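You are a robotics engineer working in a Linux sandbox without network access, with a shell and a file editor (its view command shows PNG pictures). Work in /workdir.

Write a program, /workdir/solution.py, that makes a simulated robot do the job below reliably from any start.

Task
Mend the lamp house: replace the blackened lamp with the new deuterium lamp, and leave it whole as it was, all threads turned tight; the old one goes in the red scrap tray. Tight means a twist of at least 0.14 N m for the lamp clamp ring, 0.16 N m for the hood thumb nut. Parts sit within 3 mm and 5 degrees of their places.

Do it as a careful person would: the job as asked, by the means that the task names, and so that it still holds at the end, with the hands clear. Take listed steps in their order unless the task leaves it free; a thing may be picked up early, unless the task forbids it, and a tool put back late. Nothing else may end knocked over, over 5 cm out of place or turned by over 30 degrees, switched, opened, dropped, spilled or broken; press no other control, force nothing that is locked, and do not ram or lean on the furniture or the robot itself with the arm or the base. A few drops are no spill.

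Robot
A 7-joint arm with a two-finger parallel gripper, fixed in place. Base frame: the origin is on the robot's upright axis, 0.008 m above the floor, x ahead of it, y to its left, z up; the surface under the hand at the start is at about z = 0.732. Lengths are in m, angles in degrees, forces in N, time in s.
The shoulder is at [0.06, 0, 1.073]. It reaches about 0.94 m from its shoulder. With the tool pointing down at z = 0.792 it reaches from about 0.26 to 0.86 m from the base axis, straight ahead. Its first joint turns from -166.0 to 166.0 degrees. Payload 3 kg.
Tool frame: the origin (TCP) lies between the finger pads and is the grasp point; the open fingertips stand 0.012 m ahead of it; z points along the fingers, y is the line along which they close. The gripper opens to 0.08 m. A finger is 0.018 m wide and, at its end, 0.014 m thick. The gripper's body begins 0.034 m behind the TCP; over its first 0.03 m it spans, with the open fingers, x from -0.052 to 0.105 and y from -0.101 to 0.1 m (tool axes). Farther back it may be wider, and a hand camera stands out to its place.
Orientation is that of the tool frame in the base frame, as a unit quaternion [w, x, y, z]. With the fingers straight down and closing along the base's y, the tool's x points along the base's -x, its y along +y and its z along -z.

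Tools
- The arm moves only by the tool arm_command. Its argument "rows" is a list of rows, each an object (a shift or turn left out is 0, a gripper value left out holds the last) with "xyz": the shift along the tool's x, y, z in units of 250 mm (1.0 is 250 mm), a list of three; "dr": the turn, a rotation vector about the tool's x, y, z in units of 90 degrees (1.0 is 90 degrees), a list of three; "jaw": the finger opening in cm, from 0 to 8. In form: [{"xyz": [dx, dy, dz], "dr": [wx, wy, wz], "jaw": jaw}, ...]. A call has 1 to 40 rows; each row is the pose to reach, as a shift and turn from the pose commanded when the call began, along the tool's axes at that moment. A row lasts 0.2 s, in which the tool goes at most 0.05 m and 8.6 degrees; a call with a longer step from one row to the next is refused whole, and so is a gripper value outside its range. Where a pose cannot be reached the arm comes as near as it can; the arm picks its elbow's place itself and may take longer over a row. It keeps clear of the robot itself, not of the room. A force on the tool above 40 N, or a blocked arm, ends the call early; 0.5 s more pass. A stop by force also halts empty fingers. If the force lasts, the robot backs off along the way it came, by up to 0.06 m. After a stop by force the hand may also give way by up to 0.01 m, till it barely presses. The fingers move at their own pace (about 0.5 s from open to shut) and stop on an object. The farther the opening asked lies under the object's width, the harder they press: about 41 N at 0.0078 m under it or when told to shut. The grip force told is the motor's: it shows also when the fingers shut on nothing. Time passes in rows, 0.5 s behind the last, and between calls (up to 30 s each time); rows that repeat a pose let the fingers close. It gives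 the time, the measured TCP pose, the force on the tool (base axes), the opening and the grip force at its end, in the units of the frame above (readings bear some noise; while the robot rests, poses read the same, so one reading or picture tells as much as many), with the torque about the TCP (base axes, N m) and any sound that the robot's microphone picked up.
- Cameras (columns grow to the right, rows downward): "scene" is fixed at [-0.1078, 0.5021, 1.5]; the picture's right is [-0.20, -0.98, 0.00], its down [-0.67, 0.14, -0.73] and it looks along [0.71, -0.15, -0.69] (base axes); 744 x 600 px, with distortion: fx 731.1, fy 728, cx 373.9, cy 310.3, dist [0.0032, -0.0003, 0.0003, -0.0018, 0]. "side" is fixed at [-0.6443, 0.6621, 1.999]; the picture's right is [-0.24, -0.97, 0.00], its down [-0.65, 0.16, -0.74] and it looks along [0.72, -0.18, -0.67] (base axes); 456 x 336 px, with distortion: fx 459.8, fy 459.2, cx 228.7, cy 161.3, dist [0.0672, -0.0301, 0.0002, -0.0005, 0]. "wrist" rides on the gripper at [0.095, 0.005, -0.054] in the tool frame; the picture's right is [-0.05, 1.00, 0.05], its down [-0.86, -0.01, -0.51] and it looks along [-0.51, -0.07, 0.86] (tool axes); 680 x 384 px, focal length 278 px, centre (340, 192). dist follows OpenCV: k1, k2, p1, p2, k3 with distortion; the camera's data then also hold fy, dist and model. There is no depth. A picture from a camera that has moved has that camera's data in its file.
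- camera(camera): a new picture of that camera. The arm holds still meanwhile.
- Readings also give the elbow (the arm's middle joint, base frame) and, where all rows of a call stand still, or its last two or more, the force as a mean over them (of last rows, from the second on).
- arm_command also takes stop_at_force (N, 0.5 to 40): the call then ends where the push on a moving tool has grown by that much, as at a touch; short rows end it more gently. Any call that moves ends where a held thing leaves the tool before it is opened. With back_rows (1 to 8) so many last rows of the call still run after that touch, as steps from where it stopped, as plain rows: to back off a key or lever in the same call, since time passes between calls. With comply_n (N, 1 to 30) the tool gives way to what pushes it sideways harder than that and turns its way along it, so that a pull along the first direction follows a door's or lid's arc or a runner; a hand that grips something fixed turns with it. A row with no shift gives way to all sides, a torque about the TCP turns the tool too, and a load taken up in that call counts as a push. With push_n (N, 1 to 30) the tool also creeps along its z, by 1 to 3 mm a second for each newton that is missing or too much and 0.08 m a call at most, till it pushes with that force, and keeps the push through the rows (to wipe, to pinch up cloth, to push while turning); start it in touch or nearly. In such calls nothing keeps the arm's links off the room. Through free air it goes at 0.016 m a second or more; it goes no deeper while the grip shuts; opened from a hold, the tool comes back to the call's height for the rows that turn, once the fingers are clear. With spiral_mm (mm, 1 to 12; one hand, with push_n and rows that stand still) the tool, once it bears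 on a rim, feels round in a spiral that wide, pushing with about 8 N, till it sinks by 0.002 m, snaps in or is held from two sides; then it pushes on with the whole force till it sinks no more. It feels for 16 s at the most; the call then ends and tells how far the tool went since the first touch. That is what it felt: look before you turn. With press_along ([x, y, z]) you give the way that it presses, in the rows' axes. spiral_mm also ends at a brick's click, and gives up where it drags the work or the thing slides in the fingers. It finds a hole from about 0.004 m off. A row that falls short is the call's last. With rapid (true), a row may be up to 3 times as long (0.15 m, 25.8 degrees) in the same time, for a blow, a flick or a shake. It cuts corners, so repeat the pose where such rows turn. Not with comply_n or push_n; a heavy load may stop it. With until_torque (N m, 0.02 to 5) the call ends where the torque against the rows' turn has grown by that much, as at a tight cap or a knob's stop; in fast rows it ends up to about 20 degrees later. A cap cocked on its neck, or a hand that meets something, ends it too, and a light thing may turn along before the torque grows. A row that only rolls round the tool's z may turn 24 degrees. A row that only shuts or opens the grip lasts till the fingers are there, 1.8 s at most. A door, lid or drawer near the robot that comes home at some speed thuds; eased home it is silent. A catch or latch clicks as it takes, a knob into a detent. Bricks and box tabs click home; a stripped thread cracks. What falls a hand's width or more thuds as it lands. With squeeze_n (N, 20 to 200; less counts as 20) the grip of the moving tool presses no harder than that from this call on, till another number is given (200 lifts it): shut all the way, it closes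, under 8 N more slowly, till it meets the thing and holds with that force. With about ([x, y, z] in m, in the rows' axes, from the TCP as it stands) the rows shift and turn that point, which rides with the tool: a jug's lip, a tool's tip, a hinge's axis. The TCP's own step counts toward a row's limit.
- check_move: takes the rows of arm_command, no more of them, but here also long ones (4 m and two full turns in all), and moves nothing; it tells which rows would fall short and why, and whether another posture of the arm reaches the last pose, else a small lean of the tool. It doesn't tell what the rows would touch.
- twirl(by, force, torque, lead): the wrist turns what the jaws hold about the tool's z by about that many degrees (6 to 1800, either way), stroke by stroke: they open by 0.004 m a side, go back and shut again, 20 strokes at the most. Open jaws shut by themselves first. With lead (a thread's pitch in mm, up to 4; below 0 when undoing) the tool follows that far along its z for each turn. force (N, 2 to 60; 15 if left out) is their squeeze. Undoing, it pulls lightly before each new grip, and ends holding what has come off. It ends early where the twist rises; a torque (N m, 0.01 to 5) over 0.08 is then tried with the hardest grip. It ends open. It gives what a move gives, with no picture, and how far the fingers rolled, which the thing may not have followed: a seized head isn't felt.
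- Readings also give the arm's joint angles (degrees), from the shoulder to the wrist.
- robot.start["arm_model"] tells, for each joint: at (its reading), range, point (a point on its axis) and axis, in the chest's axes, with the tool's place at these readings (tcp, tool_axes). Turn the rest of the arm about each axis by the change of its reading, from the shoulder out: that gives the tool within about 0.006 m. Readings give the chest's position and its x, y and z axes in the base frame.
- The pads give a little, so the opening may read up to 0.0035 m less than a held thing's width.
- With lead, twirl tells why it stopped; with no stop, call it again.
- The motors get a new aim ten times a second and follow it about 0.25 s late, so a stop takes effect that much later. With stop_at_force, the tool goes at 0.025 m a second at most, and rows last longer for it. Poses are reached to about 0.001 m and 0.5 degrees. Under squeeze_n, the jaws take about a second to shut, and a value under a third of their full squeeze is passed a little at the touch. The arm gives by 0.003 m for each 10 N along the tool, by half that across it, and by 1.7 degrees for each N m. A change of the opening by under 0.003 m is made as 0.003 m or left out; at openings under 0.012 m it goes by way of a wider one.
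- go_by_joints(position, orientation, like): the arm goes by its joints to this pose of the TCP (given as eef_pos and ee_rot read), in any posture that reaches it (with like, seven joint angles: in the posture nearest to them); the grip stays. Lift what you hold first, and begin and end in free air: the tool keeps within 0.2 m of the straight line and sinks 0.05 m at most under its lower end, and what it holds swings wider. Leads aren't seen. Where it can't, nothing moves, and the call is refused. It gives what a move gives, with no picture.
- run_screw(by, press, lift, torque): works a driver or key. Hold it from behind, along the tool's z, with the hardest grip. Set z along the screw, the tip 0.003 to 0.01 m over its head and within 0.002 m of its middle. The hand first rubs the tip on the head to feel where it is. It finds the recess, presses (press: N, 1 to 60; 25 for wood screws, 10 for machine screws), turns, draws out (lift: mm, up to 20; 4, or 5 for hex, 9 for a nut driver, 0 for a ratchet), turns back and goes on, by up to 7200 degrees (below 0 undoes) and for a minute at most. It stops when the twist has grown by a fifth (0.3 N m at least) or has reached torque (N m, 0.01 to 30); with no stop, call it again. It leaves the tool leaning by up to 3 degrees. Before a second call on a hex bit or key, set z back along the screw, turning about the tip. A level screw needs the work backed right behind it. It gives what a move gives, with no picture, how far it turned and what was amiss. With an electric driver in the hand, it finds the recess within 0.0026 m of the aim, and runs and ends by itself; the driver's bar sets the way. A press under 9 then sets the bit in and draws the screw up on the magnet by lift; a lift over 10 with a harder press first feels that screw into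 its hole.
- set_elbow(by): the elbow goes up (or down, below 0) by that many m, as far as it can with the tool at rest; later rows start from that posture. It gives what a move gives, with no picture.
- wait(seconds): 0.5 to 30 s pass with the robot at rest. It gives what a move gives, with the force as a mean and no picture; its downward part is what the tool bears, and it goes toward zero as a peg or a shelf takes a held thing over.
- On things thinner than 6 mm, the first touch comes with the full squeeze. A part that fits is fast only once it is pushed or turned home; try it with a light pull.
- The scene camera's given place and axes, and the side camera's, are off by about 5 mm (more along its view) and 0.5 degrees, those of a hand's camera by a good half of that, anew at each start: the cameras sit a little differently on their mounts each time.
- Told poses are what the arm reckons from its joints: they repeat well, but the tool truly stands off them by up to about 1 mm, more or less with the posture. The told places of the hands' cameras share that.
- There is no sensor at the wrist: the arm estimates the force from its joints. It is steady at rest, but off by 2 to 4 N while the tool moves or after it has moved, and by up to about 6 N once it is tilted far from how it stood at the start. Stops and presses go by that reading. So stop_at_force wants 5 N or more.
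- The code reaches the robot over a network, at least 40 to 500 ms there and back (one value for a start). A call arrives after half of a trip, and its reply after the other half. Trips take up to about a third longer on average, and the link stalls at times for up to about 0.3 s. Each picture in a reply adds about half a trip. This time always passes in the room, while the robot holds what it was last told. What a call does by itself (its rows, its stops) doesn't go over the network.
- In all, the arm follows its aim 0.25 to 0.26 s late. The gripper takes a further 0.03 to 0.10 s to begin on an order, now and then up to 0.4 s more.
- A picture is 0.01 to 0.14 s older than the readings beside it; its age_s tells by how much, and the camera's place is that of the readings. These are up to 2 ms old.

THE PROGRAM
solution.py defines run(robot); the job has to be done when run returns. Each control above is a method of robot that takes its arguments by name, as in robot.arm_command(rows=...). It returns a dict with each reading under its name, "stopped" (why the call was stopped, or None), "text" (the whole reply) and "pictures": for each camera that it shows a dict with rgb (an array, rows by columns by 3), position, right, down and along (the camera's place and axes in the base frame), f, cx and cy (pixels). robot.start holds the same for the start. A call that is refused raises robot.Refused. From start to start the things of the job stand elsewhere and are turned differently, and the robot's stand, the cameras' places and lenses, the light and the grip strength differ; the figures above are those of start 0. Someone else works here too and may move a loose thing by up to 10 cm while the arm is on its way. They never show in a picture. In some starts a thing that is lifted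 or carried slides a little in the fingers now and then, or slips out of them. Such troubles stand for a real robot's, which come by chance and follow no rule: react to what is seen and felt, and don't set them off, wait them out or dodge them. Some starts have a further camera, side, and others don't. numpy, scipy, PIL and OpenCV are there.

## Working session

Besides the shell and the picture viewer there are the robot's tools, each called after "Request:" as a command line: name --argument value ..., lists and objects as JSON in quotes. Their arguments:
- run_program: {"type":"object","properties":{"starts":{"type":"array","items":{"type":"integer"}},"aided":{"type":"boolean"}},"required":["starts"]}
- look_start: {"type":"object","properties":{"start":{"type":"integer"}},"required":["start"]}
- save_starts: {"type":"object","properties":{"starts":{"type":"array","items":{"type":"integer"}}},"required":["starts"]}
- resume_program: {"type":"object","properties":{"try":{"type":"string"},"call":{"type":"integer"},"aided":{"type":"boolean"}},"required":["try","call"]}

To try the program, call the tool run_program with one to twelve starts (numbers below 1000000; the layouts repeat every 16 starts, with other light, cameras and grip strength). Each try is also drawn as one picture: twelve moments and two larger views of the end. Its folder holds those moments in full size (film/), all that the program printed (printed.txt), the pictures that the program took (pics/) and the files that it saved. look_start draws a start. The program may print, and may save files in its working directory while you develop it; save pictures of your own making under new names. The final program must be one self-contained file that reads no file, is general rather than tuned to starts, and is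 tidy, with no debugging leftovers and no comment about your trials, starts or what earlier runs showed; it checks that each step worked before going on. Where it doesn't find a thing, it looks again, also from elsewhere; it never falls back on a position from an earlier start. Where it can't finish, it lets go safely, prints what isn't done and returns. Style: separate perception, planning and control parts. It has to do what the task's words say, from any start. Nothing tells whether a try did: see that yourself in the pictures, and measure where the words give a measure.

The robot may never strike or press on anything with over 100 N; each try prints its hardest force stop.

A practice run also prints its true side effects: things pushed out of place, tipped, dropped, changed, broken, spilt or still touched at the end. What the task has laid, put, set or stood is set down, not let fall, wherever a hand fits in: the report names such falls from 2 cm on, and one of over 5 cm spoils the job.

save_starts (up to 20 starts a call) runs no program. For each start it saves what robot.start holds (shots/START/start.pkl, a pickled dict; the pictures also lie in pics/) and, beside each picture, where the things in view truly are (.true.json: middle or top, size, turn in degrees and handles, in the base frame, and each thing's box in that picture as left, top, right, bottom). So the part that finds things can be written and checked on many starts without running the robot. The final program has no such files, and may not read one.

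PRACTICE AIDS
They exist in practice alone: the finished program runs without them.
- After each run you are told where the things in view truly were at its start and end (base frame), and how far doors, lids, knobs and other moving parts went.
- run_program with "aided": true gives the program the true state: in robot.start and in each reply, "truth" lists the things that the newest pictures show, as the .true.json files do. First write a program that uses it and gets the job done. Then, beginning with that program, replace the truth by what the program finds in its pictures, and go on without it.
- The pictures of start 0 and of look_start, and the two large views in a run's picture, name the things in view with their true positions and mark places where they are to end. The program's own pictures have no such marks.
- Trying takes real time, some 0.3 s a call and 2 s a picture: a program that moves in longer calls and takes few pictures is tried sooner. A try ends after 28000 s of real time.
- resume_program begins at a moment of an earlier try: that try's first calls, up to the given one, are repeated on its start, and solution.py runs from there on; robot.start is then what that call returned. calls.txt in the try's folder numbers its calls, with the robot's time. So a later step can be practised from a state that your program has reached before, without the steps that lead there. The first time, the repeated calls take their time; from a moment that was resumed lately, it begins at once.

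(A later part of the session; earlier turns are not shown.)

```bash
cd /workdir && cat dev/p3_search.py; cat dev/lib.py dev/ed.py dev/lg.sh dev/tw.py dev/h1.py
```

```text
def best_fit(views, guesses, freedom, others, **options):
    """Fit each guess; the best match, and the thing that has it."""
    fits = []
    for guess in guesses:
        thing = guess.at(guess.pose)
        fit(views, [thing], [freedom], others, **options)
        fits.append((np.mean([match(view, thing, others) for view in views]), thing))
    return max(fits, key=lambda find: find[0], default=(0.0, None))


def lattice(half, step):
    """Level shifts on a square grid."""
    ticks = np.arange(-int(half / step), int(half / step) + 1) * step
    return np.array([(x, y, 0.0) for x in ticks for y in ticks])


def scan(view, thing, half, reach, hidden=None, others=None):
    """Slide the thing over a level square: its best score there, and the thing at that place."""
    edges = view.edges(thing, others)
    if len(edges.points) < 8:
        return 0.0, thing
    some = np.linspace(0, len(edges.points) - 1, min(len(edges.points), 90)).astype(int)
    normals, weights = edges.normals[some], edges.weights[some]
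    bins = np.round(np.arctan2(normals[:, 1], normals[:, 0]) / np.pi * View.BINS).astype(int) % View.BINS
    shifts = lattice(half, max(1.5 * reach * view.pixel_size(thing.middle), half / 16))
    pixels = np.round(view.project(edges.points[some] + shifts[:, None])).astype(int)
    x, y = np.moveaxis(np.clip(pixels, 0, view.size - 1), -1, 0)
    seen = weights * (view.shows(pixels) if hidden is None else view.shows(pixels) & ~hidden[y, x])
    scores = np.sum(view.responses(reach)[bins, y, x] * seen, 1) / np.maximum(seen.sum(1), 0.6 * weights.sum())
    return scores.max(), thing.at(thing.pose.shifted(shifts[scores.argmax()]))


def search(view, thing, places, cell, hidden=None, count=8):
    """The likeliest postures of the thing in the squares round these places, grouped by where they are."""
    finds = []
    for place, guess in itertools.product(places, thing.postures(np.zeros(3))):
        guess = guess.at(guess.pose.shifted(place))
        reach = int(np.clip(0.1 * thing.radius / view.pixel_size(guess.middle), 1, 3))
        finds.append(scan(view, guess, 0.6 * cell, reach, hidden))
    groups = []
    for _, found in sorted(finds, key=lambda find: -find[0])[:20 * count]:
        group = next((group for group in groups if length(group[0].middle - found.middle) < 0.025), None)
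        if group is None:
            groups.append([found])
        elif len(group) < 5:
            group.append(found)
    return groups[:count]


def outreach(point):
    return length((point - SHOULDER)[:2])


def busy_places(view, mask, level, height, cell):
    """The middles of the squares of a level surface over which the mask shows something."""
    pixels = np.argwhere(mask)[::2, ::-1]
    if not len(pixels):
        return []
    cells, counts = np.unique(np.round(view.on_plane(pixels, level + height)[:, :2] / cell), axis=0, return_counts=True)
    places = [at_height(middle, level) for middle in cells[counts > 5] * cell]
    return [place for place in places if 0.22 < outreach(place) < 1.0]


def patches(view, mask, thing, level):
    """The patches of the mask that are neither too small nor too large to be the thing."""
    _, labels, stats, middles = cv2.connectedComponentsWithStats(grown(mask, 1).astype(np.uint8))
    sizes = stats[:, 2:4].max(1) * [view.pixel_size(point) for point in view.on_plane(middles, level)]
    across = np.hypot(2 * thing.radius, thing.height)
    return mask & ((0.25 * across < sizes) & (sizes < 2 * across + 0.05))[labels]


def clutter(view, thing, hidden):
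    """How much there is round the thing's outline that nothing explains, from 0 to 1."""
    band = view.cover([thing], 9) & ~view.cover([thing], 3) & ~hidden
    return min(1.0, 2 * np.sum(view.sharp & band) / (band.sum() + 1))


def is_other_lamp(view, thing):
    """Whether a lamp's glass shows blackened where it should be clear, or the other way round."""
    if thing.shape not in (OLD_LAMP, NEW_LAMP):
        return False
    shown = ~view.cover([view.hand])
    masks = view.cover([Thing("bulb", BULB, thing.pose)], 0), view.cover([thing], 8) & ~view.cover([thing])
    if min(np.sum(mask & shown) for mask in masks) < 10:
        return False
    glass, beside = (np.median(view.smooth[mask & shown], axis=0) + 1 for mask in masks)
    browner = (glass[0] - glass[2]) / glass.mean() - (beside[0] - beside[2]) / beside.mean() > 0.25
    return (glass.mean() / beside.mean() < (1.2 if browner else 0.65)) != (thing.shape is OLD_LAMP)


class Sight:
    """What is known of the room, kept up to date from pictures."""

    def __init__(self, robot, arm):
        self.robot, self.arm = robot, arm
        self.mounts = {"wrist": np.zeros(6), "scene": np.zeros(6)}
        self.tool_from_camera = View(robot.start["pictures"]["wrist"]).told.inverse() @ arm.pose
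        self.level = TABLE_ABOUT
        self.table = np.zeros((0, 3))
        self.things = {}
        self.lost = {}
        self.grip = None

    def picture(self, camera="wrist"):
        view = View(self.robot.camera(camera=camera)["pictures"][camera]).mount(self.mounts[camera])
        if camera == "wrist":
            view.hand = fingers_at(view.told @ self.tool_from_camera, self.arm.gap)
        else:
            view.hand = hand_at(self.arm.pose, self.arm.gap)
        return view

    # What is where

    def note(self, thing):
        self.lost.pop(thing.name, None)
        self.things[thing.name] = thing

    def lose(self, thing):
        self.things.pop(thing.name, None)
        self.lost[thing.name] = thing

    def others(self, thing):
        """Everything that may hide this thing."""
        carried = [self.arm.load] if self.arm.held else []
        return [other for other in [*self.things.values(), *carried] if other.name != thing.name]

    def seated(self, name):
        """The part as it sits in the house."""
        base = self.things["base"]
        return Thing(name, PARTS[name].shape, base.pose @ Pose(np.multiply(PARTS[name].seat, base.scale)), base.scale)

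    def in_house(self, thing):
        """Whether this is a part at its seat, or somewhere on its thread."""
        if thing.name not in PARTS:
            return False
        off = thing.pose.p - self.seated(thing.name).pose.p
        return length(off[:2]) < 0.003 and thing.pose.tilt < 6 and off[2] < (0.01 if PARTS[thing.name].thread else 0.003)

    def in_tray(self, thing):
        return np.all(np.abs(self.things["tray"].nominal(thing.middle)) < TRAY.bounds[1] + (-0.008, -0.008, 0.012))

    # The house and the room

    def find_house(self, view):
        """The closed house as this picture shows it, or None."""
        house = Thing("base", CLOSED_HOUSE, Pose())
        places = busy_places(view, ~view.dark & (grown(view.dark, 25) > 0), self.level, house.height / 2, 0.12)
        guesses = itertools.chain(*search(view, house, places, 0.12, count=4))
        score, house = best_fit([view], guesses, LEVEL, (), reaches=(7, 6, 5, 4, 3, 2), scale=0.03)
        if score < 0.7:
            return None
        facing = house.pose.R[:, 1] @ (house.pose.p - SHOULDER) > 0
        return house if facing else house.at(house.pose @ Pose(R=turn("z", 180)))

    def find_leaflet(self, view):
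        """Look for the leaflet that stands behind the house."""
        house = [thing for thing in self.things.values() if thing.name != "leaflet"]
        behind = self.things["base"].pose @ Pose((0, 0.18, 0))
        guesses = [Thing("leaflet", LEAFLET, behind @ Pose(R=turn("z", yaw) @ turn("x", -LEAFLET_LEAN)), size)
                   for yaw in range(-45, 46, 5) for size in np.arange(0.8, 1.11, 0.05)]
        hidden = view.cover([*house, view.hand])
        finds = sorted((scan(view, guess, 0.15, 4, hidden) for guess in guesses), key=lambda find: -find[0])
        score, leaflet = best_fit([view], [thing for _, thing in finds[:8]], SLIDING, house,
                                  reaches=(10, 8, 6, 4, 3, 2), scale=0.05)
        if score > SEEN:
            self.note(leaflet)

    def measure_house(self, views):
        """Fit the closed house and the hand camera's mounting to views from all round; how well they match."""
        guess = scan(views[0], self.things["base"], 0.04, 3)[1]
        _, house = best_fit(views[:1], [guess], LEVEL, (), reaches=(8, 6, 5, 4, 3, 2))
        self.mounts["wrist"] = fit(views, [house], [LEVEL], reaches=(16, 14, 12, 10, 8, 6, 4, 3, 2), scale=0.02,
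                                   mount=self.mounts["wrist"])
        self.level = house.pose.p[2]
        self.note(house)
        return np.mean([match(view, house, ()) for view in views])

    def measure_parts(self, views, level, hood_top):
        """Fit the outer parts and the camera's mounting, given the heights of the table and the hood."""
        mount = self.mounts["wrist"] + np.append(views[0].pose.R.T @ UP * (level - self.level), np.zeros(3))
        for thing in self.things.values():
            thing.pose = thing.pose.shifted((level - self.level) * UP)
        self.level = self.table[:, 2] = level
        self.note(Thing("base", BASE, self.things["base"].pose, (hood_top - level) / HOOD_TOP))
        outside = [self.things["base"], *map(self.seated, ("hood", "left nut", "right nut"))]
        self.mounts["wrist"] = fit(views, outside, [SLIDING, SLIDING, LEVEL, LEVEL], reaches=(8, 6, 5, 4, 3, 2, 2),
                                   mount=mount)
        base, hood, left, right = outside
        base.pose = Pose(at_height((left.pose.p + right.pose.p) / 2, level),
                         turn("z", heading(right.pose.p - left.pose.p)))
        for part in [hood, left, right, *map(self.seated, ("heat shield", "clamp ring", "old lamp"))]:
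            self.note(part)

    def align_scene(self, view):
        """Correct the fixed camera's place by the house."""
        base = self.things["base"]
        house = Thing("base", CLOSED_HOUSE, base.pose, base.scale)
        score, shown = best_fit([view], [scan(view, house, 0.04, 3)[1]], SLIDING, ())
        if score > 0.7:
            self.mounts["scene"][:3] += view.pose.R.T @ (house.pose.p - shown.pose.p)
            view.mount(self.mounts["scene"])
        return score > 0.7

    def map_table(self, views):
        """Keep the points round the house at which some picture shows the table."""
        points = self.things["base"].pose.p + lattice(0.6, 0.02)
        bare = np.zeros(len(points), bool)
        for view in views:
            pixels = np.round(view.project(points)).astype(int)
            shown = view.shows(pixels)
            bare[shown] |= (view.dark | view.cover(self.things.values(), 8))[pixels[shown, 1], pixels[shown, 0]]
        self.table = points[bare]

    # Loose things

    def finds(self, view, thing, near=None, on=None):
        """Where this picture may show the thing, on the table or `on` another: scores and things, the best first."""
        others = self.others(thing)
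        level = on.pose.p[2] + SURFACES[on.name] * on.scale if on else self.level
        hidden = view.cover([view.hand, *(other for other in others if other is not on)])
        if on:
            hidden |= view.lines([on])
        clue = (view.coloured(thing.shape.colour) if thing.shape.colour else view.sharp) & (grown(hidden, 3) == 0)
        cell = max(0.04, 1.2 * thing.radius)
        places = busy_places(view, patches(view, clue, thing, level), level, thing.height / 3, cell)
        places = [place for place in places
                  if (near is None or length((place - near)[:2]) < cell + 0.02)
                  and (on.distance([place])[0] < cell if on else self.on_table(view, place))]
        finds = []
        for group in search(view, thing, places, cell, hidden, count=5):
            score, found = best_fit([view], group, SLIDING, others, reaches=(4, 3, 2, 2),
                                    scale=0.0 if thing.name in PARTS else 0.03)
            if not on or on.distance([at_height(found.middle, level)])[0] < 0.007:
                finds.append((score * (1 - clutter(view, found, hidden)), found))
        return sorted((find for find in finds if find[0] > 0.45), key=lambda find: -find[0])

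    @staticmethod
    def on_table(view, place):
        """Whether the picture shows the dark table top round this place."""
        pixels = np.clip(np.round(view.project(place + lattice(0.06, 0.02))).astype(int), 0, view.size - 1)
        return view.dark[pixels[:, 1], pixels[:, 0]].mean() > 0.1

    def track(self, view, thing, freedom=SLIDING):
        """The thing as this picture shows it near its known place, or None."""
        others = self.others(thing)
        score, found = best_fit([view], [thing, scan(view, thing, 0.02, 2, others=others)[1]], freedom, others)
        return found if score > SEEN else None

    def spot(self, view, thing):
        """The loose thing, if this picture shows it at or near its known place."""
        found = self.track(view, thing)
        if found and clutter(view, found, view.cover([view.hand, *self.others(thing)])) < 0.5:
            return found
        return None

    def refresh(self, view):
        """Note where the loose things in plain view are, should they have been moved."""
        for thing in list(self.things.values()):
            if thing.name in ("base", "leaflet") or self.in_house(thing) or view.pixel_size(thing.middle) > 0.0012:
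                continue
            others = self.others(thing)
            if view.edges(thing, others).share > 0.7 and match(view, thing, others) < SEEN:
                found = self.spot(view, thing) or next((t for score, t in self.finds(view, thing) if score > 0.65), None)
                if found:
                    self.note(found)

    def check(self, view, name):
        """Note where the picture shows this thing; if it doesn't, the thing is lost."""
        thing = self.things[name]
        if name == "base" or self.in_house(thing):
            if not self.follow_house(view):
                raise Moved("the lamp house is not seen in its place")
            if name == "base":
                return
            score, found = self.on_seat([view], name)
            found = self.things[name] if score > 0.45 else None
        else:
            found = self.spot(view, thing)
        self.note(found) if found else self.lose(thing)

    def on_seat(self, views, name):
        """The match and the place of a part that is in the house, or anywhere on its thread."""
        part = self.seated(name)
        guesses = [part.at(part.pose.shifted(rise * UP)) for rise in ((0, 0.003, 0.006) if PARTS[name].thread else (0,))]
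        return best_fit(views, guesses, ON_AXIS, self.others(part))

    def follow_house(self, view, afar=False):
        """Keep the house and all that sits in it where the picture shows it; whether it does."""
        hood = self.things.get("hood")
        body = hood if hood and self.in_house(hood) else self.things["base"]
        house = [thing for thing in self.things.values() if thing.name == "base" or self.in_house(thing)]
        loose = [thing for thing in self.others(body) if thing not in house]
        guesses = [body.at(body.pose @ Pose(R=turn("z", yaw))) for yaw in (range(-40, 41, 8) if afar else (0,))]
        guesses = [body, *(scan(view, guess, 0.13 if afar else 0.02, 4 if afar else 2,
                                others=None if afar else self.others(body))[1] for guess in guesses)]
        fits = []
        for guess in guesses:
            motion = guess.pose @ body.pose.inverse()
            moved = [thing.at(motion @ thing.pose) for thing in house]
            fits.append(best_fit([view], [guess], SLIDING, loose + moved, reaches=(8, 6) * afar + (5, 4, 3, 2, 2)))
        score, found = max(fits, key=lambda find: find[0])
        if score < (0.7 if afar else 0.5):
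            return False
        if np.abs(found.cloud - body.cloud).max() < 0.002:
            found.pose = part_way(body.pose, found.pose, np.clip(3 * (score - 0.7), 0, 0.7))
        motion = found.pose @ body.pose.inverse()
        for thing in house:
            self.note(thing.at(motion @ thing.pose))
        return True

    def guesses(self, view, thing):
        """Where to look closer for a lost thing: in its seat, on the table, and on what stands there."""
        if thing.name in PARTS and length((thing.middle - self.seated(thing.name).middle)[:2]) < 0.03:
            score, found = self.on_seat([view], thing.name)
            if score > SEEN:
                yield found
        for on in [None, *(other for other in self.others(thing) if other.name in SURFACES)]:
            yield from [found for _, found in self.finds(view, thing, on=on)[:2]]

    def identify(self, views, guess):
        """The thing as these close views show it near the guessed place, or None."""
        others = self.others(guess)
        guesses = [guess, *(found for view in views for _, found in self.finds(view, guess, near=guess.middle)[:3])]
        score, found = best_fit(views, guesses, SLIDING, others)
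        if score < 0.7:
            score, found = best_fit(views, guesses, LOOSE, others, reaches=(9, 7, 5, 4, 3, 2, 2))
        return found if score > SEEN and not all(is_other_lamp(view, found) for view in views) else None

    # The part in the hand

    def learn_grip(self, view):
        """Keep how the held part looks before it is lifted."""
        tool, held = view.hand.pose, self.arm.held
        score, shown = best_fit([view], [held.at(tool @ held.pose)], ALONG_FINGERS, self.others(held), axes=tool.R)
        self.grip = score, tool.inverse() @ shown.pose

    def follow_grip(self, view):
        """If the held part has slid in the fingers, note how it lies now; whether it has."""
        tool, held, (clear, before) = view.hand.pose, self.arm.held, self.grip
        others = self.others(held)
        still = match(view, held.at(tool @ before), others)
        if still > 0.75 * clear:
            return False

        def best(slides, freedom):
            guesses = [held.at(tool @ Pose((x, 0, z), turn("y", angle)) @ before) for x, z, angle in slides]
            return best_fit([view], guesses, freedom, others, axes=tool.R, reaches=(7, 5, 3, 2, 2))

        straight = best([(0, z, 0) for z in np.arange(-0.003, 0.013, 0.003)], ALONG_FINGERS)
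        askew = best(itertools.product((-0.004, 0, 0.004), (0, 0.004), (-10, 0, 10)), BETWEEN_FINGERS)
        score, found = askew if askew[0] > straight[0] + 0.2 and straight[0] < 0.75 * clear else straight
        if score < max(SEEN, still + 0.15):
            return False
        self.grip = score, tool.inverse() @ found.pose
        self.arm.held = held.at(self.grip[1] @ before.inverse() @ held.pose)
        return True


import sys,time; sys.path.insert(0,'/workdir/dev')
from tools import *; from summ import truth
for _f in sorted(glob.glob('/workdir/dev/p[0-9]_*.py')): exec(compile(open(_f).read(),_f,'exec'))
SHOTS=sorted(map(int,os.listdir('/workdir/shots')))
def start(s): return pickle.load(open(f'/workdir/shots/{s}/start.pkl','rb'))
def f(v,n=1): return '['+' '.join(f'{a:.{n}f}' for a in v)+']'
def cam_in_tool(s):
    d=start(s); tool=Pose(d['eef_pos'],Rotation.from_quat(np.roll(d['ee_rot'],-1)).as_matrix())
    return tool.inverse()@View(d['pictures']['wrist']).told
def wview(fn,s,gap,mount):
    v=View(loadpic(fn)); tool=v.told@cam_in_tool(s).inverse(); v.hand=fingers_at(tool,gap); m=np.array(mount,float); m[:3]/=1e3
    return v.mount(m),tool
SHAPES = {k: v for k, v in list(globals().items()) if isinstance(v, Shape)}
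def unpack(t): return Thing(t[0], SHAPES[t[1]], Pose(t[2], t[3]), t[4])
def ctxs(run): return pickle.load(open(f'/workdir/runs/{run}/ctx.pkl','rb'))
def ctx(run,k):
    """-> sight, view, ctx dict of the k-th picture of a run"""
    C=ctxs(run); c=C[k]; fs=sorted((x for x in glob.glob(f'/workdir/runs/{run}/pics/*.png') if '/000_' not in x),key=lambda x:int(x.split('/')[-1].split('_')[0]))
    arm=Arm.__new__(Arm); arm.pose=arm.aim=Pose(*c['pose']); arm.gap=c['gap']; arm.held=c['held'] and unpack(c['held'])
    S=Sight.__new__(Sight); S.arm=arm; S.mounts=c['mounts']; S.level=c['level']; S.things={t[0]:unpack(t) for t in c['things']}; S.lost={t[0]:unpack(t) for t in c['lost']}
    S.table=next((x['table'] for x in C[::-1] if x['table'] is not None),np.zeros((0,3)))
    c['file']=fs[len(fs)-len(C)+k]; v=View(loadpic(c['file'])).mount(S.mounts[c['camera']]); v.hand=(fingers_at if c['camera']=='wrist' else hand_at)(Pose(*c['hand']),c['gap'])
    return S,v,c
def sub(fn,a,b,n=1):
    fn='/workdir/dev/'+fn
    s=open(fn).read(); assert s.count(a)>=1,(fn,a); assert n==0 or s.count(a)==n,(fn,a,s.count(a)); open(fn,'w').write(s.replace(a,b))
def method(fn,name,new,indent='    '):
    """replace a whole def (with decorators not included)"""
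    import re
    fn='/workdir/dev/'+fn; s=open(fn).read()
    m=list(re.finditer(r'^'+indent+r'def '+name+r'\(.*?\n(?=\n*(?:'+(indent+r'\S|' if indent else '')+r'\S|\Z))',s,re.S|re.M)); assert len(m)==1,(name,len(m))
    m=m[0]; open(fn,'w').write(s[:m.start()]+(new.strip('\n')+'\n' if new.strip() else '')+(s[m.end():] if new.strip() else s[m.end():].lstrip('\n')))
#!/bin/bash
# lg.sh run from to  (line numbers): compact log
sed -n "$2,$3p" /workdir/runs/$1/log.txt | sed -E "s/ cpu=0\.[0-9]//; s/\{'stop_at_force': 6\}/E/; s/stopped in row ([0-9]+): the force on the tool changed.*/TOUCH\1/; s/ t=[0-9]+\]/]/; s/ +/ /g; s/ tilt=-?0( |$)/ /; s/ g=0\.[0-9]//" | cut -c1-${4:-170}
# twist readings during tightening: r=regrip, T=torque stop, s=small step, .=full stroke
import sys,re
for run in sys.argv[1:]:
    out=[];on=False
    for l in open(f'/workdir/runs/{run}/log.txt'):
        if 'STEP' in l: st=l.split()[3]
        if 'sweep' in l: out=[]
        m=re.search(r'\. (\d+) (.*)Mz=(\S+) gap=(\S+) g=(\S+)',l)
        if m: out.append(('T' if 'stopped' in l else '.' if 'until' in l else 's' if m[1] in'12' else 'r')+str(round(float(m[3])*100))); g=m[5]
        if ' tighten ' in l: print(run[4:],st,'g',g,' '.join(out[-22:]),l.split('tighten')[1][:26].strip())
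def _exp(self, name):
    sight, arm, rb = self.sight, self.arm, self.arm.robot
    seat = sight.seated(name); top = self.entry(name).p; shift = np.zeros(3)
    for spin in (129, 39):
        tool = tool_pose(at_height(top, seat.pose.p[2] + 0.0135), spin)
        self.travel(tool.shifted(.03 * UP)); arm.open(0.02); arm.ease(tool); free = []
        for _ in range(3): arm.send([tool] * 2); free.append((arm.pose.p - tool.p) @ tool.R[:, 1])
        arm.shut(42); held = []
        for _ in range(3): arm.send([tool] * 2); held.append((arm.pose.p - tool.p) @ tool.R[:, 1])
        print('stud', spin, _f(tool.R[:, 1], 2), _f(np.array(free) * 1e3), _f(np.array(held) * 1e3), arm.gap, _L['reply']['wrist_force'])
        shift += np.mean(held) * tool.R[:, 1]
        arm.open(0.02); arm.shift(.03 * UP)
    arm.open(.08); stud = top + shift; print('shift', _f(shift * 1e3))
    self.fetch(name, lambda: self.entry(name))
    tool = self.carry_to("base", lambda: self.entry(name))
    tool = tool.shifted(stud - self.entry(name).p); held = arm.held
    def pull(before=()):
        last = before[-1] if before else arm.aim
        arm.send([*before, *[last.shifted(0.0035 * UP)] * 2], rapid=True); return arm.pose.p[2] - last.p[2] < 0.002, last
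    def arc(p, a): return [Pose(p.p, turn('z', x) @ p.R) for x in np.linspace(0, a, 8)]
    def release(p):
        for _ in range(4):
            arm.send([p, p]); s = spin_of(p)
            if s > 100:
                arm.held = None; arm.send([.033, *arc(p, -120), 0.0], rapid=True); p = arm.aim; arm.held = held
            on, p = pull(arc(p, 100))
            if not on: break
        arm.shift(.004 * UP); return _
    def goto(goal): arm.send(between(arm.aim, Pose(at_height(goal.p, tool.p[2] + .008), goal.R), .01) + [Pose(at_height(goal.p, tool.p[2] + .008), goal.R)])
    for yaw, radii in ((0, (0, .0007, .0014, .0021)), (180, (.0007, .0014, .0021)), (90, (.0007, .0014, .0021)), (270, (.0007, .0014, .0021))):
        for r in radii:
            goal = tool.shifted(turn('z', yaw)[:, 0] * r); goto(goal); h = arm.land(goal)
            at = _f((arm.pose.p - tool.p) * 1e3); F = _L['reply']['wrist_force']; p = arm.aim
            a, _ = pull(); b = None
            if not a:
                arm.land(goal); at += _f((arm.pose.p - tool.p) * 1e3); b, p = pull(arc(arm.aim, -150))
            print(yaw, r * 1e3, at, F, 'noturn', a, 'turn', b, 'release', release(p) if a or b else arm.shift(.004 * UP))
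            if not (a or b) and r > 0.001: break
        sight.picture()
    for off in ((.0025, 0, 0), (0, -.003, 0)):
        goal = tool.shifted(off); goto(goal); arm.land(goal)
        arm.send([arm.aim] * 2, push_n=8, spiral_mm=4); arm.aim = arm.pose
        print('spiral', _f((arm.pose.p - tool.p) * 1e3), _L['reply']['text'][:330]); p = arm.aim
        a, _ = pull(); print(a, release(p) if a else arm.shift(.004 * UP)); sight.picture()
    raise SystemExit
def HOOK(job, i): pass
Job.put_on = _exp
def run(robot):
    try: Job(robot).run()
    except SystemExit: pass
```

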